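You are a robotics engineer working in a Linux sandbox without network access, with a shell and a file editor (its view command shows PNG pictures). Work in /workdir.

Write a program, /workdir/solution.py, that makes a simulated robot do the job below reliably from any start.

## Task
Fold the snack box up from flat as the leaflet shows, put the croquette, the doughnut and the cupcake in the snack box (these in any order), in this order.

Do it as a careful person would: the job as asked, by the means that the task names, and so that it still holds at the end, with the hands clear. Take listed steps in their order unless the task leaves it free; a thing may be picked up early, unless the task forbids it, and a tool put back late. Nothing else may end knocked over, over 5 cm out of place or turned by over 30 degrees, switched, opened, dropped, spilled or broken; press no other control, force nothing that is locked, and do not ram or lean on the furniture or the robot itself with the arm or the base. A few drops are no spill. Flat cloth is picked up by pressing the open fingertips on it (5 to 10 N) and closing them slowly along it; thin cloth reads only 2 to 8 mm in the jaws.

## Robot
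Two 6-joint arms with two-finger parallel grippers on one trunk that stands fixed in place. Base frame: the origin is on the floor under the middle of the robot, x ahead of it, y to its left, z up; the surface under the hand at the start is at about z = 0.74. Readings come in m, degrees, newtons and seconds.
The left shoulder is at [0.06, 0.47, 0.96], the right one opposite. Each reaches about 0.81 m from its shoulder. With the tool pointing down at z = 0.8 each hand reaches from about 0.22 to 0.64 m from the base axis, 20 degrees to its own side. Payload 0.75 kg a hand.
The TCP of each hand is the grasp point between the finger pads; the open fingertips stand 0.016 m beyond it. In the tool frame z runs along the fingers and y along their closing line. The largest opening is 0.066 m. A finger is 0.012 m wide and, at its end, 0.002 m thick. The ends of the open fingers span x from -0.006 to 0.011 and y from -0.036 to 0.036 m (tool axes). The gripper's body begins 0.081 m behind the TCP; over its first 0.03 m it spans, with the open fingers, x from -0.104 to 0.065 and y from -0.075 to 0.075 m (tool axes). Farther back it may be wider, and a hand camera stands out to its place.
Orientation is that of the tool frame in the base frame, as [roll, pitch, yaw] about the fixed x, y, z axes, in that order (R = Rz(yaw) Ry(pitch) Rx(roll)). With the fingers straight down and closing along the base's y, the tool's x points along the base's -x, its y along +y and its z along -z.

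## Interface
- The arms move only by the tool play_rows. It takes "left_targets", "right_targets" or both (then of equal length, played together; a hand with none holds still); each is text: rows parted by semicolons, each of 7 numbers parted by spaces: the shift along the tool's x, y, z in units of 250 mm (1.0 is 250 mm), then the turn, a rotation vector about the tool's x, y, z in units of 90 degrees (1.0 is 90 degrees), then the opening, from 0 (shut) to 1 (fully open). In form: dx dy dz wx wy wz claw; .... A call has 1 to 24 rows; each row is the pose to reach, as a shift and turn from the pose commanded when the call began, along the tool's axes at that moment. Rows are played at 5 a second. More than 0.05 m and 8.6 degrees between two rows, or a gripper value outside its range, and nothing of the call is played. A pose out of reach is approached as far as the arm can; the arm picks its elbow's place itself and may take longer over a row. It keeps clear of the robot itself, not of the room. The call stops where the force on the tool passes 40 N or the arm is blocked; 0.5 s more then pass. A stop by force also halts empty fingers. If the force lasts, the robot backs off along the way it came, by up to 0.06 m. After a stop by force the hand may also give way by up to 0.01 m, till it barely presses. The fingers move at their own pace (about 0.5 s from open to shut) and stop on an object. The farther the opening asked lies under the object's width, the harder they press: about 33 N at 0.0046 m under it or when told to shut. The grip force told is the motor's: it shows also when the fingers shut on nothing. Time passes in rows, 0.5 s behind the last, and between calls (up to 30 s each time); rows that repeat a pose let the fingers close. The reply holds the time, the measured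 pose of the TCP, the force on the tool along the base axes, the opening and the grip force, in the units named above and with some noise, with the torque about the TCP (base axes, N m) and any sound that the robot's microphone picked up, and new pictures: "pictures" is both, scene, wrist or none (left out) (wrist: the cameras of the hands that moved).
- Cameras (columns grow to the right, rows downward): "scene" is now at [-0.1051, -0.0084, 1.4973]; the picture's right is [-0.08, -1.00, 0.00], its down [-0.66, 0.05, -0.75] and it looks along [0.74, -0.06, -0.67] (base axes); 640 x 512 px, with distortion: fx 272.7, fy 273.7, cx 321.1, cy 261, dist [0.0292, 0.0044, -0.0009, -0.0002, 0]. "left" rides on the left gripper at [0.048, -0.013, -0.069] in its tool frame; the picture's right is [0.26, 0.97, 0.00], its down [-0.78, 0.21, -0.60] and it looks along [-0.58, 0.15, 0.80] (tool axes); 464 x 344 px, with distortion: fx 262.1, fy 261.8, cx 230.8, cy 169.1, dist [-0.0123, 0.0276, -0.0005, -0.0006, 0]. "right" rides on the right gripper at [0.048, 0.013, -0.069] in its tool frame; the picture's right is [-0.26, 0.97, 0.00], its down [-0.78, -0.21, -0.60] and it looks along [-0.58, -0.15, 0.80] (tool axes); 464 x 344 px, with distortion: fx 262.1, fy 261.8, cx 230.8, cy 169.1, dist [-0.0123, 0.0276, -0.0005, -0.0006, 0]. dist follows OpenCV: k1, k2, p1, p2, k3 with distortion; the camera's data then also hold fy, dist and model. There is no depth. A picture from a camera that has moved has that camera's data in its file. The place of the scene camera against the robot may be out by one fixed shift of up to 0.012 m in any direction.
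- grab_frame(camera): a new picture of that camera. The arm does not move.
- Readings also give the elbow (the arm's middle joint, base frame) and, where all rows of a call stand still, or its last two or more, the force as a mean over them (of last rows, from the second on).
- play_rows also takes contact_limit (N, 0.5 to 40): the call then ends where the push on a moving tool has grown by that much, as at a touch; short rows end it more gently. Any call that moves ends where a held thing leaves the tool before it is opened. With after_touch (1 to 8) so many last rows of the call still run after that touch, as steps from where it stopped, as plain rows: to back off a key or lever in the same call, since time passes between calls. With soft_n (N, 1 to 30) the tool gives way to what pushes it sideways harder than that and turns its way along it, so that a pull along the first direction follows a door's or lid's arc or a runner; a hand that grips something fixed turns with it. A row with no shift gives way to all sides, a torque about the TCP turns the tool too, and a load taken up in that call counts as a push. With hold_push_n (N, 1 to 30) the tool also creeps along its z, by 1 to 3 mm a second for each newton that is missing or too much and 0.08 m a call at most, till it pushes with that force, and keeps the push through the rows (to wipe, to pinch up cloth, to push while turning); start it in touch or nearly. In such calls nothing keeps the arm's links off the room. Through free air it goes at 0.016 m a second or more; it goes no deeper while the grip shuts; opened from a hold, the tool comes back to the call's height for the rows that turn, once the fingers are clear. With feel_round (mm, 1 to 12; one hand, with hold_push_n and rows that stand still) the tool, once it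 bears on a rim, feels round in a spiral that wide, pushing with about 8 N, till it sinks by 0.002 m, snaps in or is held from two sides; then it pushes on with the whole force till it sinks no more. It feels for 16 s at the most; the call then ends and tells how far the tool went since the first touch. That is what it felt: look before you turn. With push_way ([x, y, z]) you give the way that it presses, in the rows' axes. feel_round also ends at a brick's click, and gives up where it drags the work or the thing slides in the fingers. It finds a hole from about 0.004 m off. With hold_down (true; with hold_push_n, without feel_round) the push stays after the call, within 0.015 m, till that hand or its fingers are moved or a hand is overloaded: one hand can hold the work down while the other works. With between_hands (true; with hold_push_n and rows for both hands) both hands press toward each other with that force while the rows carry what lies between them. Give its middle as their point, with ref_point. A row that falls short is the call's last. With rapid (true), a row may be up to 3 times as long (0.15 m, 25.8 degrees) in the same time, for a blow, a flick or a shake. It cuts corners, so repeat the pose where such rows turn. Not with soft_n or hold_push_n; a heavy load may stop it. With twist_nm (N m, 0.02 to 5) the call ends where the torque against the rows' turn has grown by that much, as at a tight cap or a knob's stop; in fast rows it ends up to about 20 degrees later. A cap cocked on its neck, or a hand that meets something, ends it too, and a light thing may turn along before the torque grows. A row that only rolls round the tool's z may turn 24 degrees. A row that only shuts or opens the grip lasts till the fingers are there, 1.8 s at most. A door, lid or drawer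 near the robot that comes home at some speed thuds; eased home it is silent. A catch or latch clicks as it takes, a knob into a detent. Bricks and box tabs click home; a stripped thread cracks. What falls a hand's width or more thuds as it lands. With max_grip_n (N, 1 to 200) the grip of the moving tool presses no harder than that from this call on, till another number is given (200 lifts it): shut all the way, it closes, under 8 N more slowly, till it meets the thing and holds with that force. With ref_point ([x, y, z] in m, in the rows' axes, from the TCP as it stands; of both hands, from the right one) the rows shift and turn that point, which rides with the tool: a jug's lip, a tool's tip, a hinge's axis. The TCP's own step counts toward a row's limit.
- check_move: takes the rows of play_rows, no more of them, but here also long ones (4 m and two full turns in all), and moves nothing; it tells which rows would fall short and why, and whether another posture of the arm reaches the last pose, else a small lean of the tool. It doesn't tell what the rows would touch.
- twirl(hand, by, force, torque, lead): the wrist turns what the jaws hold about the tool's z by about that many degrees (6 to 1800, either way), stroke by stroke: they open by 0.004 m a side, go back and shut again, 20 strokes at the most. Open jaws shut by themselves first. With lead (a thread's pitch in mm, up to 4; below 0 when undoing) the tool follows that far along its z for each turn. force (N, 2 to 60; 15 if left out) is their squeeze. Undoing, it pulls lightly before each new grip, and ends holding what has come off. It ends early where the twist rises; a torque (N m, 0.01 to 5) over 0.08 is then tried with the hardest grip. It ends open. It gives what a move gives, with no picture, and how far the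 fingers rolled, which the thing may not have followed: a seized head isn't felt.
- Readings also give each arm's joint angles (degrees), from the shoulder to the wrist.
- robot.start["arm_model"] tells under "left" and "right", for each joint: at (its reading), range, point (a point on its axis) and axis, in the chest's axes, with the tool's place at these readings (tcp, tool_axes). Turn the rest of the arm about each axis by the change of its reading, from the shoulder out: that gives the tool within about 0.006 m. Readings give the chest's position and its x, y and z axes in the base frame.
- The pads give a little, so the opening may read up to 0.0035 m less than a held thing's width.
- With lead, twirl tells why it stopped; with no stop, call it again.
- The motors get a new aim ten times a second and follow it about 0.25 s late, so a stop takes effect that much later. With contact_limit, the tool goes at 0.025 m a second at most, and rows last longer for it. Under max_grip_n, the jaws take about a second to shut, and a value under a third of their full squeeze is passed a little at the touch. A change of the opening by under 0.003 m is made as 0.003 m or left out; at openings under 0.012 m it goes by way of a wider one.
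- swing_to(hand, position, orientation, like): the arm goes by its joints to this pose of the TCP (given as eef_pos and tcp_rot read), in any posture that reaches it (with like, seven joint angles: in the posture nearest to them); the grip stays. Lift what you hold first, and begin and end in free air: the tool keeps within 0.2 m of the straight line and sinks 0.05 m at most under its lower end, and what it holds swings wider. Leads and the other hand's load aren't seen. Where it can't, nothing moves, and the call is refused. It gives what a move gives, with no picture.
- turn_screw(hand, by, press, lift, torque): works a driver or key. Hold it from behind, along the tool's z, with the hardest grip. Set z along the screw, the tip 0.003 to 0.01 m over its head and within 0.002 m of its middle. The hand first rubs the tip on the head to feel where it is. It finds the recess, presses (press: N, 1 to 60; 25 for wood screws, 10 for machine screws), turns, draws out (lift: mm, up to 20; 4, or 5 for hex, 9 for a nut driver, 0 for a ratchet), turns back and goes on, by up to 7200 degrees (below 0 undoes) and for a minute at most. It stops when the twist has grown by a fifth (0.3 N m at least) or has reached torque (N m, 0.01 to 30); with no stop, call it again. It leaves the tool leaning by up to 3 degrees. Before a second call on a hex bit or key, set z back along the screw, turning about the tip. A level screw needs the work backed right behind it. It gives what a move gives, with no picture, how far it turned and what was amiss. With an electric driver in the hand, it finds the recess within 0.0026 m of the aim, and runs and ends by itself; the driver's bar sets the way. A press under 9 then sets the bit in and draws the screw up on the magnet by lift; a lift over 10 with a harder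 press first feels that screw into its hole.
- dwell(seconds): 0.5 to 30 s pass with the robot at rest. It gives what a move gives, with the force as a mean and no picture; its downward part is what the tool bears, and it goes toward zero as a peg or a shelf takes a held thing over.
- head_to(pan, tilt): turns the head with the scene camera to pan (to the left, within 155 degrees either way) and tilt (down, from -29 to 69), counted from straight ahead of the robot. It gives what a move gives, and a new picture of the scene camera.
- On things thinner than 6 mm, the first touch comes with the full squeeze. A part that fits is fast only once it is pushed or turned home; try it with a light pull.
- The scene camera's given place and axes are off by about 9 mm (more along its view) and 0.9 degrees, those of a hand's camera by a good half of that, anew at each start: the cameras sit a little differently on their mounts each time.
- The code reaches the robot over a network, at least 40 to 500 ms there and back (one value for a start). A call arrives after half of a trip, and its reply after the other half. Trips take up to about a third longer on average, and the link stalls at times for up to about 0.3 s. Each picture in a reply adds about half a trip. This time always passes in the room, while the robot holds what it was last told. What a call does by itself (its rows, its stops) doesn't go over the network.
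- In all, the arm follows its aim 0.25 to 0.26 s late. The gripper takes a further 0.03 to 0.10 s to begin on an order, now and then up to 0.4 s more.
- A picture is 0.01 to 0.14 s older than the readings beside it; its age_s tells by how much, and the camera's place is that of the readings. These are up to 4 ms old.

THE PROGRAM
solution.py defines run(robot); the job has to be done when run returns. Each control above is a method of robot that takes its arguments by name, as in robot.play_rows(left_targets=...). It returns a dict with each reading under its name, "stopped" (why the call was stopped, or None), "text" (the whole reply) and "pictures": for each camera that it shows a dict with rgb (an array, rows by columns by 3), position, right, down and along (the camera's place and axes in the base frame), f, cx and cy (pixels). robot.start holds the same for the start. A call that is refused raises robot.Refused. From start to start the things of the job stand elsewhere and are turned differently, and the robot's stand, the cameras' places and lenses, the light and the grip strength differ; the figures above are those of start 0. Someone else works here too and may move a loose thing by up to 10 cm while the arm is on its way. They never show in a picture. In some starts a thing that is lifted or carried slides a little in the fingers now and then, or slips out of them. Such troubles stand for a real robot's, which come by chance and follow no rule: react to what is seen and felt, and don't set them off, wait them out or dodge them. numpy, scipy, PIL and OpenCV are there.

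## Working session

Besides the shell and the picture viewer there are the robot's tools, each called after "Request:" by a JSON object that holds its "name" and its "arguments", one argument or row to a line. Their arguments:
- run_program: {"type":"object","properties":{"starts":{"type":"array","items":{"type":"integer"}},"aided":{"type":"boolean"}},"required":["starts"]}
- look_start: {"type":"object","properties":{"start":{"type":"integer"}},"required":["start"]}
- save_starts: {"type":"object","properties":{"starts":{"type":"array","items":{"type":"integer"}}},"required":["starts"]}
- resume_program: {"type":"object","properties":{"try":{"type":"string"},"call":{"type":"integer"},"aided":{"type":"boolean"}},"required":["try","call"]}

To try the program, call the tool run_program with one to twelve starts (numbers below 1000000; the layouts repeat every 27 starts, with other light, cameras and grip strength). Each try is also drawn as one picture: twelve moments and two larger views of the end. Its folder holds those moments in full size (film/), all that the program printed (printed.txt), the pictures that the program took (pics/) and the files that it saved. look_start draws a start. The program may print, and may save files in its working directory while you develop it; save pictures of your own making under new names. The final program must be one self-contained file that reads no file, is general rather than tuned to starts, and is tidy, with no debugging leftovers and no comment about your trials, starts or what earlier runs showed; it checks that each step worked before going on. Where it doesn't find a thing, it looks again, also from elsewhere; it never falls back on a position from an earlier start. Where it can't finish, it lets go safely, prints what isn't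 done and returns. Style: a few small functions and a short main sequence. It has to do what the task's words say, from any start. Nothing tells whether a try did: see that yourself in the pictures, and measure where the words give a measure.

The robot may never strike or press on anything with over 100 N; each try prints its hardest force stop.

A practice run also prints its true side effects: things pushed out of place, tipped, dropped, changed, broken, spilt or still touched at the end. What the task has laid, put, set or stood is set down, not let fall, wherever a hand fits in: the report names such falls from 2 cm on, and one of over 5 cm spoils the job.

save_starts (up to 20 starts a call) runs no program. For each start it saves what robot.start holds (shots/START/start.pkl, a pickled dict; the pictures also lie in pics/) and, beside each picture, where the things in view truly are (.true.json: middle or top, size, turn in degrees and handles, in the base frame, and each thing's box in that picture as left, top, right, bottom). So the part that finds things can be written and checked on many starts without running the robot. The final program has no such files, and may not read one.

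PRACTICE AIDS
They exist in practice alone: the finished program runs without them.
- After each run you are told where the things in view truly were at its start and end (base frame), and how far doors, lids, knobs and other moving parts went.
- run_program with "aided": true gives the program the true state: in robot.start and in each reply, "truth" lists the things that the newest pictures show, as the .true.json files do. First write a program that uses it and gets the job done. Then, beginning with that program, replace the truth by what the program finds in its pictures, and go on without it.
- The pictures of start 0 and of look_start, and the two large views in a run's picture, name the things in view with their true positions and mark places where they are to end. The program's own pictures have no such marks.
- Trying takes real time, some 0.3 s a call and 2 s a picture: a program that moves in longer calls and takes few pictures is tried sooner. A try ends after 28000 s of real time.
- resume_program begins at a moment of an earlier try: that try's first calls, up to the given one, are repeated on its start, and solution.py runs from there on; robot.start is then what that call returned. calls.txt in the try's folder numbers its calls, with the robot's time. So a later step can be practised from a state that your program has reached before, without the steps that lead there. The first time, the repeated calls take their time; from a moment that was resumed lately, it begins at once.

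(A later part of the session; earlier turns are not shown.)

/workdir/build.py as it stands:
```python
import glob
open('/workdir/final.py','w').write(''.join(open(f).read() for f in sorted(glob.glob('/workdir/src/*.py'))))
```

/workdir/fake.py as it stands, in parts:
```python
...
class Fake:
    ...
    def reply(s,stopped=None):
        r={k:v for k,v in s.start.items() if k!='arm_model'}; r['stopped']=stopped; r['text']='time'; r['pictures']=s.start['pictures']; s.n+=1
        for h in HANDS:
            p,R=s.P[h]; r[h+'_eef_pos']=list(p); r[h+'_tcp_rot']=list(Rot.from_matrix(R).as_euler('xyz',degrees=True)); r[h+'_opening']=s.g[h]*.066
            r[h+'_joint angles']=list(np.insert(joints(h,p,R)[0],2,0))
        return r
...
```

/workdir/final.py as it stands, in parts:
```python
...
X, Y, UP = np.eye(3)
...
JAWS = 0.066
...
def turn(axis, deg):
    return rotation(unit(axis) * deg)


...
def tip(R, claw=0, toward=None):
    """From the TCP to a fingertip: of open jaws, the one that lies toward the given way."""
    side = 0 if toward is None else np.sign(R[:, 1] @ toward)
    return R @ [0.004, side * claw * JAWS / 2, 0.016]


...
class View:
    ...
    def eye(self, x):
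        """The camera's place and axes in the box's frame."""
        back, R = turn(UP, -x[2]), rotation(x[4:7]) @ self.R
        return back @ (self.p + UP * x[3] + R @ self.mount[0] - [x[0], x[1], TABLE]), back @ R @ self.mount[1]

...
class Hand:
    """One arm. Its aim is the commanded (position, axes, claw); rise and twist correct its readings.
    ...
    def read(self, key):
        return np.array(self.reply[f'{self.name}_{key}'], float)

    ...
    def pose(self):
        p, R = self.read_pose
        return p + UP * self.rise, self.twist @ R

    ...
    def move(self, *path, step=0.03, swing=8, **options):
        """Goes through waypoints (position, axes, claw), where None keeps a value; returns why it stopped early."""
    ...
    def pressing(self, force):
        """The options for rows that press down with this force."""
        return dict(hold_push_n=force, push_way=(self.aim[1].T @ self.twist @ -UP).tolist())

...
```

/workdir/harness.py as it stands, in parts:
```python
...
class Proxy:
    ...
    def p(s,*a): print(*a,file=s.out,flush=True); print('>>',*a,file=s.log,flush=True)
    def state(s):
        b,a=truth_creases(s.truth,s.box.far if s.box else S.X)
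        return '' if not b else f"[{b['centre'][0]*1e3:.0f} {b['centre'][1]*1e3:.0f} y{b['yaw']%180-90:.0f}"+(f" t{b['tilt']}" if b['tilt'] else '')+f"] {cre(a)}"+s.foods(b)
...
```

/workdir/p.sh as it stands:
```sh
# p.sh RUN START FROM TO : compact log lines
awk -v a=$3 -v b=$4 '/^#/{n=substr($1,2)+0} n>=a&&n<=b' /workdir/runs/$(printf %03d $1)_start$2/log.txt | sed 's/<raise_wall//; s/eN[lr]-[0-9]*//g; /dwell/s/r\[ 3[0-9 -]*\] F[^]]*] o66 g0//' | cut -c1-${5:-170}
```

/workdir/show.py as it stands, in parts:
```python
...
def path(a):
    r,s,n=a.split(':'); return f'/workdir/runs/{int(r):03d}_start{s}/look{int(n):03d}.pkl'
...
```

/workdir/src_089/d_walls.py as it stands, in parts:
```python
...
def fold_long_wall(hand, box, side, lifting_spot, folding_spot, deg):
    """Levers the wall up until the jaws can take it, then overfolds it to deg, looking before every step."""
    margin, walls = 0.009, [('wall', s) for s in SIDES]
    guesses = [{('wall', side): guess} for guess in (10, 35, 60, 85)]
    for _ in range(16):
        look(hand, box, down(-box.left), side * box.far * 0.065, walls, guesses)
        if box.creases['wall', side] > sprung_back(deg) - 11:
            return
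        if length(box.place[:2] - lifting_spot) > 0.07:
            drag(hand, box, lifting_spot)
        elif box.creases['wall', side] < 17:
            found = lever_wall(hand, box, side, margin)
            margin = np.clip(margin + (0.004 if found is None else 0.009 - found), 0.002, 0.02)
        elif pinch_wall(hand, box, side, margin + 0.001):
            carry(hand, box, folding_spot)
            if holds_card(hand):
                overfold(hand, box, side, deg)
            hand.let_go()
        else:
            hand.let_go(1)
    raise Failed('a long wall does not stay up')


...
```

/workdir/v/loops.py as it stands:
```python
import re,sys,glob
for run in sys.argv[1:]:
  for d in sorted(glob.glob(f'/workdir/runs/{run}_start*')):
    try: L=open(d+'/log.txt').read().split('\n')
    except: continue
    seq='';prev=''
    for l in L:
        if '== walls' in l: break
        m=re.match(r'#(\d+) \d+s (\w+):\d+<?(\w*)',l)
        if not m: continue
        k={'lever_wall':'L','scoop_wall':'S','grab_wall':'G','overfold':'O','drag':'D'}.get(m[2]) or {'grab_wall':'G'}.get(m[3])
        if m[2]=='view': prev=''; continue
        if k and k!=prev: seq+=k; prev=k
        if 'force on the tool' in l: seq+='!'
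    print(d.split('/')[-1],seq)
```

Request:
{"name": "run_program", "arguments": {
  "starts": [1027,1029,14,20,22,7],
  "aided": true
}}

```text
start 1027: the program ran to its end; ended at 709 s after 445 calls; force stops 1, the hardest at 40 N; side effects: none; picture: runs/090_start1027/film.png
truly, at the start (base frame, m): snack box middle [0.386, 0.157, 0.741], turned -69.0 degrees; croquette middle [0.473, -0.162, 0.759], turned -86.0 degrees; snack box inside top [0.39, 0.158, 0.743], turned -69.0 degrees; doughnut middle [0.388, -0.167, 0.756], turned -86.0 degrees; cupcake middle [0.3, -0.174, 0.763], turned -86.0 degrees; snack box left outer wall middle [0.342, 0.271, 0.741], turned to 0.0 degrees (shut 90.0, open 0.0); snack box front wall middle [0.302, 0.124, 0.741], turned to 0.0 degrees (shut 90.0, open 0.0); snack box back wall middle [0.471, 0.189, 0.741], turned to 0.0 degrees (shut 90.0, open 0.0); snack box left wall top middle [0.333, 0.297, 0.741], turned to 0.0 degrees (shut 90.0, open 0.0); snack box left front ear middle [0.258, 0.241, 0.741], turned to 0.0 degrees (shut 90.0, open 0.0); snack box left back ear middle [0.425, 0.305, 0.741], turned to 0.0 degrees (shut 90.0, open 0.0); snack box left inner wall middle [0.323, 0.322, 0.741], turned to 0.0 degrees (shut 90.0, open 0.0); snack box right outer wall middle [0.43, 0.043, 0.741], turned to 0.0 degrees (shut 90.0, open 0.0); snack box right front ear middle [0.347, 0.009, 0.741], turned to 0.0 degrees (shut 90.0, open 0.0); snack box right wall top middle [0.44, 0.017, 0.741], turned to 0.0 degrees (shut 90.0, open 0.0); snack box right back ear middle [0.514, 0.073, 0.741], turned to 0.0 degrees (shut 90.0, open 0.0)
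truly, at the end (base frame, m): snack box middle [0.395, 0.306, 0.741], turned -90.0 degrees; croquette middle [0.473, -0.162, 0.759], turned -86.0 degrees; snack box inside top [0.399, 0.306, 0.743], turned -90.0 degrees; doughnut middle [0.388, -0.167, 0.756], turned -86.0 degrees; cupcake middle [0.3, -0.174, 0.763], turned -86.0 degrees; snack box left back ear middle [0.469, 0.43, 0.763], turned to 0.2 degrees (shut 90.0, open 0.0); snack box back wall middle [0.469, 0.305, 0.765], turned to 73.3 degrees (shut 90.0, open 0.0); snack box left outer wall middle [0.396, 0.428, 0.742], turned to 0.2 degrees (shut 90.0, open 0.0); snack box left wall top middle [0.397, 0.456, 0.742], turned to -0.1 degrees (shut 90.0, open 0.0); snack box left front ear middle [0.323, 0.43, 0.764], turned to -9.0 degrees (shut 90.0, open 0.0); snack box left inner wall middle [0.397, 0.483, 0.742], turned to -0.1 degrees (shut 90.0, open 0.0); snack box front wall middle [0.326, 0.307, 0.766], turned to 83.6 degrees (shut 90.0, open 0.0); snack box right back ear middle [0.468, 0.181, 0.763], turned to -0.1 degrees (shut 90.0, open 0.0); snack box right outer wall middle [0.394, 0.183, 0.742], turned to 0.3 degrees (shut 90.0, open 0.0); snack box right front ear middle [0.321, 0.183, 0.764], turned to -9.0 degrees (shut 90.0, open 0.0); snack box right wall top middle [0.394, 0.156, 0.742], turned to -0.1 degrees (shut 90.0, open 0.0)
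truly, parts that move: snack box left outer wall turns from 90 (shut) to 0 (open) degrees: 0 at the start, 0 to 1.1 on the way, 0.2 at the end; snack box front wall turns from 90 (shut) to 0 (open) degrees: 0 at the start, 0 to 146.8 on the way, 83.6 at the end; snack box back wall turns from 90 (shut) to 0 (open) degrees: 0 at the start, 0 to 125.9 on the way, 73.3 at the end; snack box left wall top turns from 90 (shut) to 0 (open) degrees: 0 at the start, -0.2 to 0 on the way, -0.1 at the end; snack box left front ear turns from 90 (shut) to 0 (open) degrees: 0 at the start, -23.8 to 0.2 on the way, -9 at the end; snack box left back ear turns from 90 (shut) to 0 (open) degrees: 0 at the start, 0 to 0.7 on the way, 0.2 at the end; snack box left inner wall turns from 90 (shut) to 0 (open) degrees: 0 at the start, -0.1 to 0 on the way, -0.1 at the end; snack box right outer wall turns from 90 (shut) to 0 (open) degrees: 0 at the start, 0 to 1 on the way, 0.3 at the end

start 1029: the program ran to its end; ended at 396 s after 227 calls; force stops 0; side effects: none; picture: runs/090_start1029/film.png
truly, at the start (base frame, m): snack box middle [0.355, 0.101, 0.741], turned 69.0 degrees; croquette middle [0.458, -0.357, 0.759], turned -43.0 degrees; snack box inside top [0.351, 0.103, 0.743], turned 69.0 degrees; doughnut middle [0.4, -0.419, 0.756], turned -43.0 degrees; cupcake middle [0.34, -0.483, 0.763], turned -43.0 degrees; snack box left outer wall middle [0.311, -0.013, 0.741], turned to 0.0 degrees (shut 90.0, open 0.0); snack box left wall top middle [0.301, -0.039, 0.741], turned to 0.0 degrees (shut 90.0, open 0.0); snack box left front ear middle [0.394, -0.047, 0.741], turned to 0.0 degrees (shut 90.0, open 0.0); snack box left inner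 wall middle [0.292, -0.064, 0.741], turned to 0.0 degrees (shut 90.0, open 0.0); snack box front wall middle [0.44, 0.069, 0.741], turned to 0.0 degrees (shut 90.0, open 0.0); snack box left back ear middle [0.227, 0.017, 0.741], turned to 0.0 degrees (shut 90.0, open 0.0); snack box back wall middle [0.27, 0.134, 0.741], turned to 0.0 degrees (shut 90.0, open 0.0); cake tray middle [0.4, -0.419, 0.746], turned -43.0 degrees; snack box right outer wall middle [0.399, 0.216, 0.741], turned to 0.0 degrees (shut 90.0, open 0.0); snack box right front ear middle [0.483, 0.186, 0.741], turned to 0.0 degrees (shut 90.0, open 0.0); snack box leaflet middle [0.65, 0.022, 0.873], turned -92.0 degrees
truly, at the end (base frame, m): snack box middle [0.405, 0.316, 0.741], turned 89.0 degrees; croquette middle [0.458, -0.357, 0.759], turned -43.0 degrees; snack box inside top [0.401, 0.316, 0.743], turned 89.0 degrees; doughnut middle [0.4, -0.419, 0.756], turned -43.0 degrees; cupcake middle [0.34, -0.483, 0.763], turned -43.0 degrees; snack box right front ear middle [0.479, 0.439, 0.764], turned to 0.1 degrees (shut 90.0, open 0.0); snack box front wall middle [0.478, 0.315, 0.765], turned to 74.7 degrees (shut 90.0, open 0.0); snack box right outer wall middle [0.407, 0.438, 0.742], turned to 0.3 degrees (shut 90.0, open 0.0); snack box right wall top middle [0.407, 0.466, 0.742], turned to -0.1 degrees (shut 90.0, open 0.0); snack box back wall middle [0.336, 0.317, 0.766], turned to 83.9 degrees (shut 90.0, open 0.0); snack box right back ear middle [0.334, 0.441, 0.764], turned to -7.8 degrees (shut 90.0, open 0.0); snack box right inner wall middle [0.408, 0.493, 0.742], turned to -0.1 degrees (shut 90.0, open 0.0); snack box left front ear middle [0.476, 0.191, 0.764],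 turned to 0.1 degrees (shut 90.0, open 0.0); snack box left outer wall middle [0.403, 0.193, 0.742], turned to 0.3 degrees (shut 90.0, open 0.0); cake tray middle [0.4, -0.419, 0.746], turned -43.0 degrees; snack box left back ear middle [0.33, 0.193, 0.764], turned to -7.8 degrees (shut 90.0, open 0.0)
truly, parts that move: snack box left outer wall turns from 90 (shut) to 0 (open) degrees: 0 at the start, 0 to 0.8 on the way, 0.3 at the end; snack box left wall top turns from 90 (shut) to 0 (open) degrees: 0 at the start, -0.1 to 0 on the way, -0.1 at the end; snack box left front ear turns from 90 (shut) to 0 (open) degrees: 0 at the start, 0 to 0.8 on the way, 0.1 at the end; snack box left inner wall turns from 90 (shut) to 0 (open) degrees: 0 at the start, 0 to 0 on the way, -0 at the end; snack box front wall turns from 90 (shut) to 0 (open) degrees: 0 at the start, 0 to 128 on the way, 74.7 at the end; snack box left back ear turns from 90 (shut) to 0 (open) degrees: 0 at the start, -21 to 0.2 on the way, -7.8 at the end; snack box back wall turns from 90 (shut) to 0 (open) degrees: 0 at the start, 0 to 145.7 on the way, 83.9 at the end; snack box right outer wall turns from 90 (shut) to 0 (open) degrees: 0 at the start, 0 to 1.1 on the way, 0.3 at the end

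start 14: the program ran to its end; ended at 366 s after 223 calls; force stops 0; side effects: none; picture: runs/090_start14/film.png
truly, at the start (base frame, m): snack box middle [0.412, 0.004, 0.741], turned -131.0 degrees; croquette middle [0.527, -0.312, 0.759], turned -81.0 degrees; snack box inside top [0.415, 0.001, 0.743], turned -131.0 degrees; doughnut middle [0.443, -0.325, 0.756], turned -81.0 degrees; cupcake middle [0.356, -0.339, 0.763], turned -81.0 degrees; snack box right front ear middle [0.263, -0.031, 0.741], turned to 0.0 degrees (shut 90.0, open 0.0); snack box front wall middle [0.344, 0.063, 0.741], turned to 0.0 degrees (shut 90.0, open 0.0); snack box right outer wall middle [0.331, -0.088, 0.741], turned to 0.0 degrees (shut 90.0, open 0.0); snack box right wall top middle [0.313, -0.109, 0.741], turned to 0.0 degrees (shut 90.0, open 0.0); cake tray middle [0.443, -0.325, 0.746], turned -81.0 degrees; snack box right inner wall middle [0.295, -0.129, 0.741], turned to 0.0 degrees (shut 90.0, open 0.0); snack box left front ear middle [0.427, 0.156, 0.741], turned to 0.0 degrees (shut 90.0, open 0.0); snack box right back ear middle [0.397, -0.149, 0.741], turned to 0.0 degrees (shut 90.0, open 0.0); snack box back wall middle [0.48, -0.056, 0.741], turned to 0.0 degrees (shut 90.0, open 0.0); snack box left outer wall middle [0.493, 0.095, 0.741], turned to 0.0 degrees (shut 90.0, open 0.0); snack box left wall top middle [0.511, 0.116, 0.741], turned to 0.0 degrees (shut 90.0, open 0.0)
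truly, at the end (base frame, m): snack box middle [0.401, 0.299, 0.741], turned -90.0 degrees; croquette middle [0.527, -0.312, 0.759], turned -81.0 degrees; snack box inside top [0.405, 0.299, 0.743], turned -90.0 degrees; doughnut middle [0.443, -0.325, 0.756], turned -81.0 degrees; cupcake middle [0.356, -0.339, 0.763], turned -81.0 degrees; snack box left back ear middle [0.474, 0.424, 0.763], turned to 0.1 degrees (shut 90.0, open 0.0); snack box back wall middle [0.474, 0.299, 0.765], turned to 74.4 degrees (shut 90.0, open 0.0); snack box left outer wall middle [0.401, 0.422, 0.742], turned to 0.3 degrees (shut 90.0, open 0.0); snack box left wall top middle [0.401, 0.449, 0.742], turned to -0.1 degrees (shut 90.0, open 0.0); snack box left front ear middle [0.329, 0.423, 0.764], turned to -5.5 degrees (shut 90.0, open 0.0); snack box front wall middle [0.332, 0.299, 0.766], turned to 83.2 degrees (shut 90.0, open 0.0); snack box left inner wall middle [0.401, 0.476, 0.742], turned to -0.1 degrees (shut 90.0, open 0.0); snack box right back ear middle [0.474, 0.175, 0.764], turned to 0.2 degrees (shut 90.0, open 0.0); snack box right outer wall middle [0.401, 0.177, 0.742], turned to 0.2 degrees (shut 90.0, open 0.0); snack box right front ear middle [0.329, 0.175, 0.764], turned to -5.5 degrees (shut 90.0, open 0.0); cake tray middle [0.443, -0.325, 0.746], turned -81.0 degrees
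truly, parts that move: snack box right front ear turns from 90 (shut) to 0 (open) degrees: 0 at the start, -18 to 0.2 on the way, -5.5 at the end; snack box front wall turns from 90 (shut) to 0 (open) degrees: 0 at the start, 0 to 144.5 on the way, 83.2 at the end; snack box right outer wall turns from 90 (shut) to 0 (open) degrees: 0 at the start, 0 to 1.2 on the way, 0.2 at the end; snack box right wall top turns from 90 (shut) to 0 (open) degrees: 0 at the start, -0.1 to 0 on the way, -0.1 at the end; snack box right inner wall turns from 90 (shut) to 0 (open) degrees: 0 at the start, -0.1 to 0 on the way, -0.1 at the end; snack box left front ear turns from 90 (shut) to 0 (open) degrees: 0 at the start, -18 to 0 on the way, -5.5 at the end; snack box right back ear turns from 90 (shut) to 0 (open) degrees: 0 at the start, 0 to 1.1 on the way, 0.2 at the end; snack box back wall turns from 90 (shut) to 0 (open) degrees: 0 at the start, 0 to 127.7 on the way, 74.4 at the end

start 20: the program ran to its end; ended at 433 s after 253 calls; force stops 1, the hardest at 40 N; side effects: none; picture: runs/090_start20/film.png
truly, at the start (base frame, m): snack box middle [0.471, 0.186, 0.741], turned -76.0 degrees; croquette middle [0.548, -0.37, 0.759], turned -170.0 degrees; snack box inside top [0.475, 0.187, 0.743], turned -76.0 degrees; doughnut middle [0.533, -0.287, 0.756], turned -170.0 degrees; cupcake middle [0.517, -0.2, 0.763], turned -170.0 degrees; snack box front wall middle [0.383, 0.165, 0.741], turned to 0.0 degrees (shut 90.0, open 0.0); cake tray middle [0.533, -0.287, 0.746], turned -170.0 degrees; snack box right front ear middle [0.413, 0.044, 0.741], turned to 0.0 degrees (shut 90.0, open 0.0); snack box left front ear middle [0.355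, 0.286, 0.741], turned to 0.0 degrees (shut 90.0, open 0.0); snack box right outer wall middle [0.499, 0.067, 0.741], turned to 0.0 degrees (shut 90.0, open 0.0); snack box right wall top middle [0.506, 0.04, 0.741], turned to 0.0 degrees (shut 90.0, open 0.0); snack box left outer wall middle [0.442, 0.305, 0.741], turned to 0.0 degrees (shut 90.0, open 0.0); snack box right inner wall middle [0.512, 0.014, 0.741], turned to 0.0 degrees (shut 90.0, open 0.0); snack box left wall top middle [0.436, 0.332, 0.741], turned to 0.0 degrees (shut 90.0, open 0.0); snack box back wall middle [0.559, 0.207, 0.741], turned to 0.0 degrees (shut 90.0, open 0.0); snack box left inner wall middle [0.429, 0.358, 0.741], turned to 0.0 degrees (shut 90.0, open 0.0)
truly, at the end (base frame, m): snack box middle [0.437, 0.303, 0.741], turned -89.0 degrees; croquette middle [0.548, -0.37, 0.759], turned -170.0 degrees; snack box inside top [0.441, 0.303, 0.743], turned -89.0 degrees; doughnut middle [0.533, -0.287, 0.756], turned -170.0 degrees; cupcake middle [0.517, -0.2, 0.763], turned -170.0 degrees; snack box left back ear middle [0.509, 0.428, 0.764], turned to 0.1 degrees (shut 90.0, open 0.0); snack box back wall middle [0.51, 0.304, 0.765], turned to 75.2 degrees (shut 90.0, open 0.0); snack box left outer wall middle [0.436, 0.425, 0.742], turned to 0.3 degrees (shut 90.0, open 0.0); snack box left wall top middle [0.436, 0.453, 0.742], turned to -0.2 degrees (shut 90.0, open 0.0); snack box left front ear middle [0.366, 0.427, 0.764], turned to -2.3 degrees (shut 90.0, open 0.0); snack box left inner wall middle [0.436, 0.48, 0.742], turned to -0.1 degrees (shut 90.0, open 0.0); snack box front wall middle [0.368, 0.302, 0.765], turned to 82.8 degrees (shut 90.0, open 0.0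); snack box right back ear middle [0.511, 0.179, 0.764], turned to 0.0 degrees (shut 90.0, open 0.0); snack box right outer wall middle [0.439, 0.181, 0.742], turned to 0.3 degrees (shut 90.0, open 0.0); snack box right front ear middle [0.368, 0.178, 0.764], turned to -2.4 degrees (shut 90.0, open 0.0); snack box right wall top middle [0.439, 0.153, 0.742], turned to -0.1 degrees (shut 90.0, open 0.0)
truly, parts that move: snack box front wall turns from 90 (shut) to 0 (open) degrees: 0 at the start, 0 to 143.6 on the way, 82.8 at the end; snack box right front ear turns from 90 (shut) to 0 (open) degrees: 0 at the start, -15.3 to 0.3 on the way, -2.4 at the end; snack box left front ear turns from 90 (shut) to 0 (open) degrees: 0 at the start, -15.3 to 0.1 on the way, -2.3 at the end; snack box right outer wall turns from 90 (shut) to 0 (open) degrees: 0 at the start, 0 to 1.1 on the way, 0.3 at the end; snack box right wall top turns from 90 (shut) to 0 (open) degrees: 0 at the start, -0.1 to 0 on the way, -0.1 at the end; snack box left outer wall turns from 90 (shut) to 0 (open) degrees: 0 at the start, 0 to 1.1 on the way, 0.3 at the end; snack box right inner wall turns from 90 (shut) to 0 (open) degrees: 0 at the start, -0.1 to 0 on the way, -0.1 at the end; snack box left wall top turns from 90 (shut) to 0 (open) degrees: 0 at the start, -0.2 to 0 on the way, -0.2 at the end

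start 22: the program ran to its end; ended at 401 s after 238 calls; force stops 0; side effects: none; picture: runs/090_start22/film.png
truly, at the start (base frame, m): snack box middle [0.453, 0.175, 0.741], turned 97.0 degrees; croquette middle [0.428, -0.378, 0.759], turned 144.0 degrees; snack box inside top [0.449, 0.174, 0.743], turned 97.0 degrees; doughnut middle [0.479, -0.31, 0.756], turned 144.0 degrees; cupcake middle [0.531, -0.239, 0.763], turned 144.0 degrees; cake tray middle [0.479, -0.31, 0.746], turned 144.0 degrees; snack box left back ear middle [0.381, 0.04, 0.741], turned to 0.0 degrees (shut 90.0, open 0.0); snack box back wall middle [0.363, 0.163, 0.741], turned to 0.0 degrees (shut 90.0, open 0.0); snack box left outer wall middle [0.469, 0.054, 0.741], turned to 0.0 degrees (shut 90.0, open 0.0); snack box left wall top middle [0.473, 0.026, 0.741], turned to 0.0 degrees (shut 90.0, open 0.0); snack box left inner wall middle [0.476, 0.0, 0.741], turned to 0.0 degrees (shut 90.0, open 0.0); snack box right back ear middle [0.349, 0.287, 0.741], turned to 0.0 degrees (shut 90.0, open 0.0); snack box left front ear middle [0.558, 0.063, 0.741], turned to 0.0 degrees (shut 90.0, open 0.0); snack box right outer wall middle [0.437, 0.296, 0.741], turned to 0.0 degrees (shut 90.0, open 0.0); snack box front wall middle [0.543, 0.187, 0.741], turned to 0.0 degrees (shut 90.0, open 0.0); snack box right wall top middle [0.434, 0.324, 0.741], turned to 0.0 degrees (shut 90.0, open 0.0)
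truly, at the end (base frame, m): snack box middle [0.428, 0.306, 0.741], turned 90.0 degrees; croquette middle [0.428, -0.378, 0.759], turned 144.0 degrees; snack box inside top [0.424, 0.306, 0.743], turned 90.0 degrees; doughnut middle [0.479, -0.31, 0.756], turned 144.0 degrees; cupcake middle [0.531, -0.239, 0.763], turned 144.0 degrees; snack box right front ear middle [0.499, 0.431, 0.764], turned to 0.3 degrees (shut 90.0, open 0.0); snack box front wall middle [0.5, 0.307, 0.765], turned to 75.2 degrees (shut 90.0, open 0.0); snack box right outer wall middle [0.427, 0.429, 0.742], turned to 0.1 degrees (shut 90.0, open 0.0); snack box right wall top middle [0.427, 0.456, 0.742], turned to -0.1 degrees (shut 90.0, open 0.0); snack box right back ear middle [0.357, 0.43, 0.764], turned to -0.8 degrees (shut 90.0, open 0.0); snack box back wall middle [0.358, 0.306, 0.765], turned to 82.6 degrees (shut 90.0, open 0.0); snack box right inner wall middle [0.427, 0.483, 0.742], turned to -0.1 degrees (shut 90.0, open 0.0); snack box left front ear middle [0.501, 0.182, 0.764], turned to 0.2 degrees (shut 90.0, open 0.0); snack box left outer wall middle [0.428, 0.184, 0.742], turned to 0.2 degrees (shut 90.0, open 0.0); snack box left back ear middle [0.359, 0.182, 0.764], turned to -0.8 degrees (shut 90.0, open 0.0); snack box left wall top middle [0.429, 0.156, 0.742], turned to -0.1 degrees (shut 90.0, open 0.0)
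truly, parts that move: snack box left back ear turns from 90 (shut) to 0 (open) degrees: 0 at the start, -13.5 to 0.3 on the way, -0.8 at the end; snack box back wall turns from 90 (shut) to 0 (open) degrees: 0 at the start, 0 to 142.8 on the way, 82.6 at the end; snack box left outer wall turns from 90 (shut) to 0 (open) degrees: 0 at the start, 0 to 1 on the way, 0.2 at the end; snack box left wall top turns from 90 (shut) to 0 (open) degrees: 0 at the start, -0.1 to 0 on the way, -0.1 at the end; snack box left inner wall turns from 90 (shut) to 0 (open) degrees: 0 at the start, -0.1 to 0 on the way, -0.1 at the end; snack box right back ear turns from 90 (shut) to 0 (open) degrees: 0 at the start, -13.5 to 0.4 on the way, -0.8 at the end; snack box left front ear turns from 90 (shut) to 0 (open) degrees: 0 at the start, 0 to 0.6 on the way, 0.2 at the end; snack box right outer wall turns from 90 (shut) to 0 (open) degrees: 0 at the start, 0 to 0.9 on the way, 0.1 at the end

start 7: the program ran to its end; ended at 1201 s after 709 calls; force stops 8, the hardest at 40 N; side effects: none; picture: runs/090_start7/film.png
truly, at the start (base frame, m): snack box middle [0.327, 0.101, 0.741], turned -131.0 degrees; croquette middle [0.375, -0.237, 0.759], turned 59.0 degrees; snack box inside top [0.33, 0.098, 0.743], turned -131.0 degrees; doughnut middle [0.448, -0.281, 0.756], turned 59.0 degrees; cupcake middle [0.523, -0.327, 0.763], turned 59.0 degrees; snack box right outer wall middle [0.246, 0.009, 0.741], turned to 0.0 degrees (shut 90.0, open 0.0); cake tray middle [0.448, -0.281, 0.746], turned 59.0 degrees; snack box right wall top middle [0.228, -0.012, 0.741], turned to 0.0 degrees (shut 90.0, open 0.0); snack box right back ear middle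 [0.311, -0.052, 0.741], turned to 0.0 degrees (shut 90.0, open 0.0); snack box back wall middle [0.395, 0.041, 0.741], turned to 0.0 degrees (shut 90.0, open 0.0); snack box right inner wall middle [0.21, -0.032, 0.741], turned to 0.0 degrees (shut 90.0, open 0.0); snack box front wall middle [0.259, 0.16, 0.741], turned to 0.0 degrees (shut 90.0, open 0.0); snack box left outer wall middle [0.408, 0.192, 0.741], turned to 0.0 degrees (shut 90.0, open 0.0); snack box left back ear middle [0.476, 0.135, 0.741], turned to 0.0 degrees (shut 90.0, open 0.0); snack box left front ear middle [0.342, 0.253, 0.741], turned to 0.0 degrees (shut 90.0, open 0.0); snack box left wall top middle [0.426, 0.213, 0.741], turned to 0.0 degrees (shut 90.0, open 0.0)
truly, at the end (base frame, m): snack box middle [0.362, 0.304, 0.741], turned -90.0 degrees; croquette middle [0.375, -0.237, 0.759], turned 59.0 degrees; snack box inside top [0.366, 0.304, 0.743], turned -90.0 degrees; doughnut middle [0.448, -0.281, 0.756], turned 59.0 degrees; cupcake middle [0.523, -0.327, 0.763], turned 59.0 degrees; snack box back wall middle [0.453, 0.305, 0.744], turned to 5.3 degrees (shut 90.0, open 0.0); snack box right back ear middle [0.452, 0.18, 0.744], turned to 0.4 degrees (shut 90.0, open 0.0); snack box left back ear middle [0.451, 0.429, 0.744], turned to 0.3 degrees (shut 90.0, open 0.0); snack box front wall middle [0.292, 0.304, 0.765], turned to 82.2 degrees (shut 90.0, open 0.0); snack box right outer wall middle [0.362, 0.182, 0.742], turned to 0.3 degrees (shut 90.0, open 0.0); snack box left outer wall middle [0.362, 0.427, 0.742], turned to 0.4 degrees (shut 90.0, open 0.0); snack box right wall top middle [0.362, 0.155, 0.742], turned to -0.1 degrees (shut 90.0, open 0.0); snack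 box left wall top middle [0.362, 0.454, 0.742], turned to -0.2 degrees (shut 90.0, open 0.0); snack box right front ear middle [0.291, 0.18, 0.764], turned to -4.2 degrees (shut 90.0, open 0.0); snack box left front ear middle [0.29, 0.429, 0.764], turned to -4.2 degrees (shut 90.0, open 0.0); snack box right inner wall middle [0.362, 0.128, 0.742], turned to -0.1 degrees (shut 90.0, open 0.0)
truly, parts that move: snack box right outer wall turns from 90 (shut) to 0 (open) degrees: 0 at the start, 0 to 1.1 on the way, 0.3 at the end; snack box right wall top turns from 90 (shut) to 0 (open) degrees: 0 at the start, -0.1 to 0 on the way, -0.1 at the end; snack box right back ear turns from 90 (shut) to 0 (open) degrees: 0 at the start, 0 to 0.8 on the way, 0.4 at the end; snack box back wall turns from 90 (shut) to 0 (open) degrees: 0 at the start, 0 to 21.4 on the way, 5.3 at the end; snack box right inner wall turns from 90 (shut) to 0 (open) degrees: 0 at the start, -0.2 to 0 on the way, -0.1 at the end; snack box front wall turns from 90 (shut) to 0 (open) degrees: 0 at the start, 0 to 144.1 on the way, 82.2 at the end; snack box left outer wall turns from 90 (shut) to 0 (open) degrees: 0 at the start, 0 to 1.1 on the way, 0.4 at the end; snack box left back ear turns from 90 (shut) to 0 (open) degrees: 0 at the start, 0 to 0.8 on the way, 0.3 at the end
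```

```bash
cd /workdir && python3 v/loops.py 090; grep -h "lever_wall:6[67]\|look#\|lever_wall:67[0-9]" runs/090_start7/log.txt | grep -v dwell | grep -v "r\[" | awk 'NR>14' | sed 's/<fold_long_wall//; s/eN[lr]-[0-9]*//g; s/stopped in row \([0-9]*\).*/STOP \1/' | cut -c1-130 | head -75
```

```text
090_start1027 DLLLSOLLDL!LDLDLLDLSSO
090_start1029 DLLSOLLDLSO
090_start14 DLLSOLLDLSO
090_start20 DLLSOL!LLDLSO
090_start22 DLLLSSOLLSSO
090_start7 DLLLLLLDSOL!L!L!L!L!L!DLL!DLLLDLLD!LDL
#94 165s lever_wall:672 l[352 258 24] F[-7 7 21] o46 g0 [414 210 y-37] 
#96 171s lever_wall:679 l[332 272 98] F[ 2 -1 0] o66 g0 [413 210 y-37] 
>>  look#98 d[4 2] y-1 dz-3 w[ 0. -0.2] q0.98 F3/0 N-1/0
#120 206s lever_wall:666 l[350 259 18] F[-8 5 18] o57 g16 [417 208 y-37] 
#121 209s lever_wall:672 l[357 255 22] F[-10 6 23] o55 g16 [422 205 y-37] N12 
#122 212s lever_wall:672 l[362 252 25] F[-9 8 22] o52 g13 [425 203 y-37] N21 
#123 214s lever_wall:672 l[367 249 27] F[-7 6 19] o46 g0 [427 202 y-36] N4 
#125 221s lever_wall:679 l[347 264 95] F[ 2 -1 -1] o66 g0 [428 201 y-36] N4 
>>  look#127 d[3 2] y-1 dz-3 w[-0. -0.] q0.98 F3/0 N4/4
#148 254s lever_wall:666 l[365 247 17] F[-10 7 20] o62 g16 [431 199 y-36] N5 
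#149 256s lever_wall:672 l[369 244 22] F[-11 6 23] o61 g16 [433 198 y-36] N17 
#150 259s lever_wall:672 l[373 242 27] F[-9 7 20] o60 g13 [433 198 y-36] N29 
#151 262s lever_wall:672 l[377 239 28] F[-8 4 14] o51 g7 [438 195 y-35] N35 
#153 268s lever_wall:679 l[358 250 91] F[ 2 -2 -1] o66 g0 [440 193 y-35] N15 
>>  look#155 d[3 2] y-0 dz-3 w[-0.2 0. ] q0.98 F4/0 N14/15
#176 302s lever_wall:666 l[375 237 18] F[-4 2 12] o57 g2 [445 190 y-34] N15 
#177 305s lever_wall:672 l[380 235 21] F[-7 5 17] o52 g9 [446 189 y-34] N26 
#178 308s lever_wall:672 l[383 233 25] F[-8 6 19] o52 g6 [446 189 y-34] N37 
#179 310s lever_wall:672 l[386 230 28] F[-8 5 17] o49 g9 [447 189 y-34] N47 
#181 317s lever_wall:679 l[365 246 91] F[ 2 0 -1] o66 g0 [446 189 y-33] N24 
>>  look#183 d[3 1] y-1 dz-3 w[-0.2 -0. ] q0.98 F4/0 N22/24
>>  look#192 d[3 3] y-1 dz-3 w[-0.1 0. ] q0.97 F3/0 N22/23
>>  look#216 d[-2 2] y-1 dz-5 w[0.1 0.6] q0.92 F1/1 N84/85
>>  look#218 d[-2 3] y-1 dz-3 w[0.1 1.2] q0.99 F-0/1 N84/85
#243 427s lever_wall:666 l[486 306 17] F[11 0 23] o55 g15 [399 305 y2] N84  
#244 430s lever_wall:672 l[481 305 22] F[10 2 25] o53 g16 [397 305 y2] F11 N84  
#245 432s lever_wall:672 l[480 305 23] F[-2 1 1] o61 g0 [391 304 y2] N84  STOP 3
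#247 438s lever_wall:679 l[482 304 80] F[ 0 0 -1] o66 g0 [389 304 y2] N84   
>>  look#249 d[-2 5] y-1 dz-1 w[0.7 1.1] q0.98 F-1/0 N84/84
#275 478s lever_wall:666 l[470 304 17] F[10 0 21] o53 g15 [382 302 y2] N84  
#276 480s lever_wall:672 l[466 304 22] F[13 0 24] o52 g16 [381 302 y2] F11 N84  
#277 482s lever_wall:672 l[463 303 24] F[0 0 0] o52 g0 [373 300 y2] N84  STOP 3
#279 488s lever_wall:679 l[467 301 81] F[ 0 0 -2] o66 g0 [373 300 y2] N84   
>>  look#281 d[-1 5] y-0 dz-1 w[0.6 1.1] q0.97 F-0/0 N84/84
#307 528s lever_wall:666 l[452 303 17] F[11 1 22] o57 g14 [367 299 y2] N84  
#308 531s lever_wall:672 l[448 302 22] F[11 0 24] o55 g15 [364 299 y2] F10 N84  
#309 532s lever_wall:672 l[446 302 23] F[-1 0 1] o60 g0 [359 298 y3] N84  STOP 2
#311 539s lever_wall:679 l[448 301 80] F[ 0 -1 -2] o66 g0 [358 298 y3] N84   
>>  look#313 d[-1 6] y-1 dz-2 w[0.8 1.1] q0.97 F-1/0 N84/84
#336 575s lever_wall:666 l[435 300 17] F[ 9 1 20] o59 g14 [350 296 y3] N84  
#337 578s lever_wall:672 l[431 299 23] F[10 1 25] o59 g14 [349 295 y3] F12 N84  
#338 579s lever_wall:672 l[429 299 24] F[-2 1 1] o61 g0 [345 294 y3] N84  STOP 3
#340 585s lever_wall:679 l[428 298 84] F[ 0 0 -1] o66 g0 [344 294 y3] N84   
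>>  look#342 d[-1 5] y-0 dz-2 w[0.5 1. ] q0.99 F-1/0 N84/84
#364 620s lever_wall:666 l[426 300 17] F[10 2 19] o58 g15 [341 293 y3] N84  
#365 622s lever_wall:672 l[423 299 22] F[10 2 27] o57 g15 [340 293 y3] F11 N84  
#366 624s lever_wall:672 l[419 299 23] F[-2 2 1] o55 g0 [336 292 y4] N84  STOP 3
#368 630s lever_wall:679 l[424 303 82] F[ 0 -1 -2] o66 g0 [333 293 y4] N84   
>>  look#370 d[-1 5] y-1 dz-2 w[0.7 0.8] q0.98 F-2/0 N84/84
#394 668s lever_wall:666 l[409 298 17] F[10 1 22] o63 g16 [326 291 y4] N83  
#395 670s lever_wall:672 l[405 298 23] F[ 9 0 25] o62 g14 [326 291 y4] F12 N83   
#396 672s lever_wall:672 l[404 298 24] F[0 0 0] o61 g0 [323 291 y4] N83  STOP 3
#398 678s lever_wall:679 l[404 299 82] F[ 0 0 -2] o66 g0 [322 291 y4] N83   
>>  look#400 d[-2 5] y-0 dz-2 w[0.7 0.8] q0.99 F-2/0 N84/83
>>  look#411 d[-2 5] y-1 dz-3 w[0.3 0.6] q0.98 F-0/0 N84/83
#435 734s lever_wall:666 l[452 300 17] F[11 0 22] o57 g16 [366 296 y2] N83  
#436 737s lever_wall:672 l[449 299 22] F[10 1 27] o56 g15 [366 296 y2] F12 N83  
#437 739s lever_wall:672 l[438 297 25] F[ 7 0 20] o46 g0 [362 296 y2] N83   
#439 746s lever_wall:679 l[432 306 81] F[-1 0 -2] o66 g0 [345 300 y2] N83   
>>  look#441 d[-1 6] y-0 dz-1 w[0.7 0.4] q0.98 F0/0 N84/83
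#465 784s lever_wall:666 l[425 303 17] F[ 8 2 23] o52 g11 [337 297 y3] N83  
#466 786s lever_wall:672 l[422 302 22] F[11 1 25] o52 g16 [336 297 y3] F11 N83  
#467 787s lever_wall:672 l[419 302 24] F[-2 0 1] o58 g0 [331 296 y3] N83  STOP 3
#469 794s lever_wall:679 l[422 300 84] F[ 0 0 -2] o66 g0 [330 296 y3] N83   
>>  look#471 d[0 5] y-1 dz-1 w[0.5 0.4] q0.98 F-1/0 N84/83
>>  look#481 d[-2 4] y-0 dz-3 w[-0.1 0.8] q0.98 F-3/0 N84/83
#505 851s lever_wall:666 l[469 301 17] F[12 -1 19] o56 g14 [382 299 y1] N83  
#506 853s lever_wall:672 l[464 300 22] F[12 1 26] o55 g15 [380 298 y2] F11 N83  
#507 856s lever_wall:672 l[455 299 25] F[ 9 1 22] o48 g0 [376 298 y2] N83   
#509 862s lever_wall:679 l[447 309 80] F[-1 -1 -1] o66 g0 [359 304 y2] N83   
>>  look#511 d[-1 4] y-1 dz-2 w[0.1 0.2] q0.98 F0/0 N84/83
#534 898s lever_wall:666 l[434 306 17] F[10 1 21] o62 g16 [351 302 y2] N83  
#535 902s lever_wall:672 l[431 305 23] F[10 0 25] o62 g16 [351 302 y2] F13 N83   
#536 904s lever_wall:672 l[419 304 25] F[ 6 0 20] o46 g0 [348 301 y2] N83   
#538 911s lever_wall:679 l[416 311 84] F[-1 0 -2] o66 g0 [332 305 y3] N83   
```

```bash
cd /workdir && cat v/lv.py
```

```text
import re,sys,glob
for f in sorted(sum((glob.glob(f'/workdir/runs/{a}_start*/log.txt') for a in sys.argv[1:]),[])):
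    out='';cur=None
    for l in open(f):
        if 'pinch_wall #' in l: out+=' P'+l.split()[3][0]
        if l.startswith('>> == walls') or l.startswith('>> == far'): out+=' '+l.split()[4]
        m=re.match(r'#\d+ \d+s lever_wall:\d+<\w+ l\[.*?o(\d+) g(\d+)(.*)',l)
        if m:
            a=lambda n:int((re.search(rf' {n}(\d+)',m[3]) or [0,0])[1])
            w=a('F') if a('N')>60 else a('N')
            if cur is None: cur=[]
            cur.append((int(m[1]),w,'!' if 'force on' in l else ''))
        elif cur:
            out+=f" {cur[0][0]}>{cur[-2][0]}:{max(c[1] for c in cur)}/{cur[-1][1]}"+''.join(c[2] for c in cur); cur=None
    print(f[14:-8].replace('_start','.'),out)
```

```bash
cd /workdir && ls runs/090_start7 | grep -v "pkl" ; sed -n '243,246p' runs/090_start7/calls.txt | cut -c1-900; python3 v/lv.py 075 076 077 079 089 090
```

```text
calls.txt
film
film.png
log.txt
out.txt
pics
printed.txt
solution.py
243 427.3 s play_rows
244 430.3 s play_rows
245 431.6 s play_rows
246 435.4 s dwell
075.1  65>53:31/13 65>53:46/22 P1 66>56:31/13 66>52:44/21 66>45:49/25 P1 360s
075.10  65>50:32/13 65>40:8/8 65>55:42/20 P1 66>55:35/16 66>46:44/21 P1 319s
075.2  64>55:37/16 64>52:53/27 P1 66>48:31/13 66>51:50/25 P1 278s
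075.3  64>51:32/14 65>57:51/26 P1 66>54:12/0! 66>38:23/6 66>56:39/19 P0 P1 428s
075.4  65>53:32/14 65>47:44/21 P1 66>53:32/13 66>50:45/22 P0 P1 330s
075.5  64>49:31/13 65>54:48/24 P1 66>54:34/15 66>50:46/23 P1 310s
075.6  63>48:30/12 64>53:47/23 P0 P1 66>48:30/12 66>53:47/23 P1 364s
075.8  65>48:30/12 65>51:46/22 P1 66>51:32/14 66>54:49/25 P1 307s
076.0  59>39:12/4 52>50:35/15 57>50:49/25 P1 52>49:30/13 56>51:45/22 P1 409s
076.11  60>54:35/15 59>49:49/24 P1 53>51:32/14! 54>49:48/23 P1 275s
076.12  55>48:31/13 62>55:47/24 P1 49>46:27/10 234s
076.13  53>50:32/13 58>52:47/23 P1 55>53:33/14 60>50:46/23 P1 310s
076.14  57>55:34/15 55>48:46/23 P1 58>56:23/6! 58>53:36/16 54>47:46/22 P1 352s
076.15  57>54:35/15 57>49:48/24 P1 52>50:32/13 59>50:45/22 P1 311s
076.7  52>51:32/13 58>52:47/23 P1 56>54:12/0! 60>57:35/15 55>48:47/23 P1 376s
076.9  51>49:30/12 58>52:47/22 P1 59>56:34/15 55>48:45/22 P1 284s
077.11  57>51:34/15 56>49:50/25 P1 50>49:32/13 57>49:41/20 P1 294s
077.12  52>50:32/13 60>46:7/7 57>51:41/20 P1 57>55:34/15 52>49:48/24 P1 354s
077.16  55>52:32/13 56>51:47/23 P1 57>55:34/15 53>48:44/21 P1 302s
077.17  54>51:32/14 59>55:49/24 P1 57>54:34/14 52>50:46/23 P1 312s
077.18  58>56:36/16 52>48:48/23 P1 55>53:34/14! 56>49:44/21 P1 287s
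077.19  54>52:32/14 55>49:45/21 P1 57>54:34/15 54>48:46/22 P1 295s
077.20  54>52:32/14 58>51:46/22 P1 51>51:0/0! 61>58:36/16 54>49:49/25 P1 359s
077.22  49>48:20/8 55>53:41/19 P0 P1 55>53:11/0! 57>54:34/15 57>53:50/25 P1 378s
079.1002  51>49:31/12 61>55:48/24 P1 56>53:31/12 59>51:45/22 P1 301s
079.1024  55>53:33/14 57>52:48/24 P1 54>52:32/13! 57>51:46/22 P1 326s
089.1026  54>52:32/14 61>54:50/25 P1 56>54:34/15 55>49:47/23 P1 313s
089.1027  59>56:33/14 55>50:46/22 P1 55>45:10/0 57>56:11/0! 55>51:20/5! 54>53:16/6! 45>45:4/4 62>58:38/18 P0 P1 534s
089.1028  57>54:35/16 57>51:51/26 P1 50>49:32/13 60>54:47/23 P1 316s
089.1029  57>54:34/15 59>53:51/26 P1 42>41:0/0 48>46:0/0 60>58:24/6! 52>50:17/7! 55>52:29/10! 61>56:45/22 P1 484s
089.1030  55>53:32/13 44>44:15/15 51>45:36/17 56>51:52/26 P1 53>51:32/13 59>54:49/24 P1 378s
089.1031  56>54:34/15 54>51:48/24 P1 52>50:30/13 59>52:46/22 P0 P1 386s
089.1032  51>50:31/13 57>50:46/22 P1 54>52:33/14 56>49:46/22 P1 310s
089.1033  56>45:12/4 50>46:5/5 61>58:40/19 P0 P1 55>53:34/15 57>51:49/24 P1 357s
090.1027  59>46:22/6 58>51:36/17 58>51:51/26 P1 52>49:17/2 55>46:21/5 56>53:15/5! 58>46:22/6 54>47:16/7 56>46:5/5 60>50:27/10 55>51:39/19 P0 P1 709s
090.1029  55>53:33/14 59>53:49/24 P1 54>47:20/4 58>50:30/13 54>49:43/20 P1 396s
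090.14  59>49:34/13 57>52:46/22 P1 57>48:22/6 55>50:29/12 59>52:42/20 P1 366s
090.20  54>52:32/13 59>54:49/24 P1 58>58:12/0! 51>45:19/3 56>50:30/12 60>54:47/23 P1 433s
090.22  46>46:0/0 58>46:23/7 55>53:40/19 P0 P1 58>47:23/6 54>52:36/16 P0 P1 401s
090.7  53>46:11/0 57>47:11/0 54>46:11/0 57>46:21/4 62>51:35/15 57>49:47/24 P1 55>52:11/0! 53>51:11/0! 57>55:10/0! 59>58:12/0! 58>55:11/0! 63>61:12/0! 57>46:12/0 52>51:11/0! 56>48:11/0 62>45:13/0 54>47:11/0 59>46:12/0 54>46:10/0 42>41:0/0 57>49:21/5
```

```bash
cd /workdir && cp src_089/d_walls.py src/d_walls.py && sed -i 's/for _ in range(16):/for _ in range(20):/' src/d_walls.py && python3 build.py && diff final.py final_089.py
cat > solution.py <<'E'
import sys; sys.path.insert(0,'/workdir')
import harness as H, final as S, numpy as np
from final import *
def run(robot):
    P=H.Proxy(robot); h=Hand.__new__(Hand); h.robot,h.name,h.reply=P,'left',dict(robot.start); h.side=1; h.shoulder=np.array([.06,.47,.96]); h.rise,h.twist,h.clicks=0,np.eye(3),0
    h.aim=(*h.pose,.725); out=turn(UP,2)@X; p,R=h.pose; inner=p+tip(R,h.gap/JAWS,-out)
    def show(): P.p(h.reply['time'],(h.pose[0]*1e3).round(1),h.read('force'),h.read('wrist_torque').round(2).tolist(),h.gap,h.read('grip_force'),h.read('joint angles'),P.state()[:30],h.reply.get('stopped'))
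    show()
    for d in np.arange(1,13)*1.5:
        Q=turn(np.cross(-UP,-out),-d)@R
        why=h.move((inner-out*d*.0003-tip(Q,h.gap/JAWS,-out),Q,.725),max_grip_n=14.2,**h.pressing(21)); show()
        if why: P.p(h.reply['text'][:1500]); break
E
```

```text
795c795
<     for _ in range(20):
---
>     for _ in range(16):
```

Request:
{"name": "resume_program", "arguments": {
  "try": "090_start7",
  "call": 244,
  "aided": true
}}

```text
start 7: the program ran to its end; ended at 444 s after 12 calls; force stops 0; side effects: snack box is still touched; snack box back is still touched; picture: runs/091_start7/film.png
truly, at the start (base frame, m): snack box middle [0.327, 0.101, 0.741], turned -131.0 degrees; croquette middle [0.375, -0.237, 0.759], turned 59.0 degrees; snack box inside top [0.33, 0.098, 0.743], turned -131.0 degrees; doughnut middle [0.448, -0.281, 0.756], turned 59.0 degrees; cupcake middle [0.523, -0.327, 0.763], turned 59.0 degrees; snack box right outer wall middle [0.246, 0.009, 0.741], turned to 0.0 degrees (shut 90.0, open 0.0); cake tray middle [0.448, -0.281, 0.746], turned 59.0 degrees; snack box right wall top middle [0.228, -0.012, 0.741], turned to 0.0 degrees (shut 90.0, open 0.0); snack box right back ear middle [0.311, -0.052, 0.741], turned to 0.0 degrees (shut 90.0, open 0.0); snack box back wall middle [0.395, 0.041, 0.741], turned to 0.0 degrees (shut 90.0, open 0.0); snack box right inner wall middle [0.21, -0.032, 0.741], turned to 0.0 degrees (shut 90.0, open 0.0); snack box front wall middle [0.259, 0.16, 0.741], turned to 0.0 degrees (shut 90.0, open 0.0); snack box left outer wall middle [0.408, 0.192, 0.741], turned to 0.0 degrees (shut 90.0, open 0.0); snack box left back ear middle [0.476, 0.135, 0.741],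 turned to 0.0 degrees (shut 90.0, open 0.0); snack box left front ear middle [0.342, 0.253, 0.741], turned to 0.0 degrees (shut 90.0, open 0.0); snack box left wall top middle [0.426, 0.213, 0.741], turned to 0.0 degrees (shut 90.0, open 0.0)
truly, at the end (base frame, m): snack box middle [0.389, 0.304, 0.741], turned -88.0 degrees; croquette middle [0.375, -0.237, 0.759], turned 59.0 degrees; snack box inside top [0.393, 0.304, 0.743], turned -88.0 degrees; doughnut middle [0.448, -0.281, 0.756], turned 59.0 degrees; cupcake middle [0.523, -0.327, 0.763], turned 59.0 degrees; snack box back wall middle [0.477, 0.306, 0.753], turned to 28.6 degrees (shut 90.0, open 0.0); snack box left back ear middle [0.472, 0.431, 0.753], turned to 0.4 degrees (shut 90.0, open 0.0); snack box right back ear middle [0.479, 0.182, 0.753], turned to 0.7 degrees (shut 90.0, open 0.0); snack box left outer wall middle [0.385, 0.426, 0.742], turned to 1.0 degrees (shut 90.0, open 0.0); snack box front wall middle [0.32, 0.302, 0.766], turned to 84.2 degrees (shut 90.0, open 0.0); snack box right outer wall middle [0.392, 0.181, 0.742], turned to 0.6 degrees (shut 90.0, open 0.0); snack box left wall top middle [0.385, 0.454, 0.742], turned to -0.0 degrees (shut 90.0, open 0.0); snack box right wall top middle [0.393, 0.154, 0.742], turned to -0.1 degrees (shut 90.0, open 0.0); snack box left front ear middle [0.314, 0.426, 0.764], turned to -4.6 degrees (shut 90.0, open 0.0); snack box left inner wall middle [0.384, 0.481, 0.743], turned to -0.1 degrees (shut 90.0, open 0.0); snack box right front ear middle [0.321, 0.178, 0.764], turned to -4.6 degrees (shut 90.0, open 0.0)
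truly, parts that move: snack box right outer wall turns from 90 (shut) to 0 (open) degrees: 0 at the start, 0 to 1 on the way, 0.6 at the end; snack box right wall top turns from 90 (shut) to 0 (open) degrees: 0 at the start, -0.1 to 0 on the way, -0.1 at the end; snack box right back ear turns from 90 (shut) to 0 (open) degrees: 0 at the start, 0 to 0.8 on the way, 0.7 at the end; snack box back wall turns from 90 (shut) to 0 (open) degrees: 0 at the start, 0 to 28.6 on the way, 28.6 at the end; snack box right inner wall turns from 90 (shut) to 0 (open) degrees: 0 at the start, -0.1 to 0 on the way, -0.1 at the end; snack box front wall turns from 90 (shut) to 0 (open) degrees: 0 at the start, 0 to 144.1 on the way, 84.2 at the end; snack box left outer wall turns from 90 (shut) to 0 (open) degrees: 0 at the start, 0 to 1.1 on the way, 1 at the end; snack box left back ear turns from 90 (shut) to 0 (open) degrees: 0 at the start, 0 to 0.8 on the way, 0.4 at the end
```

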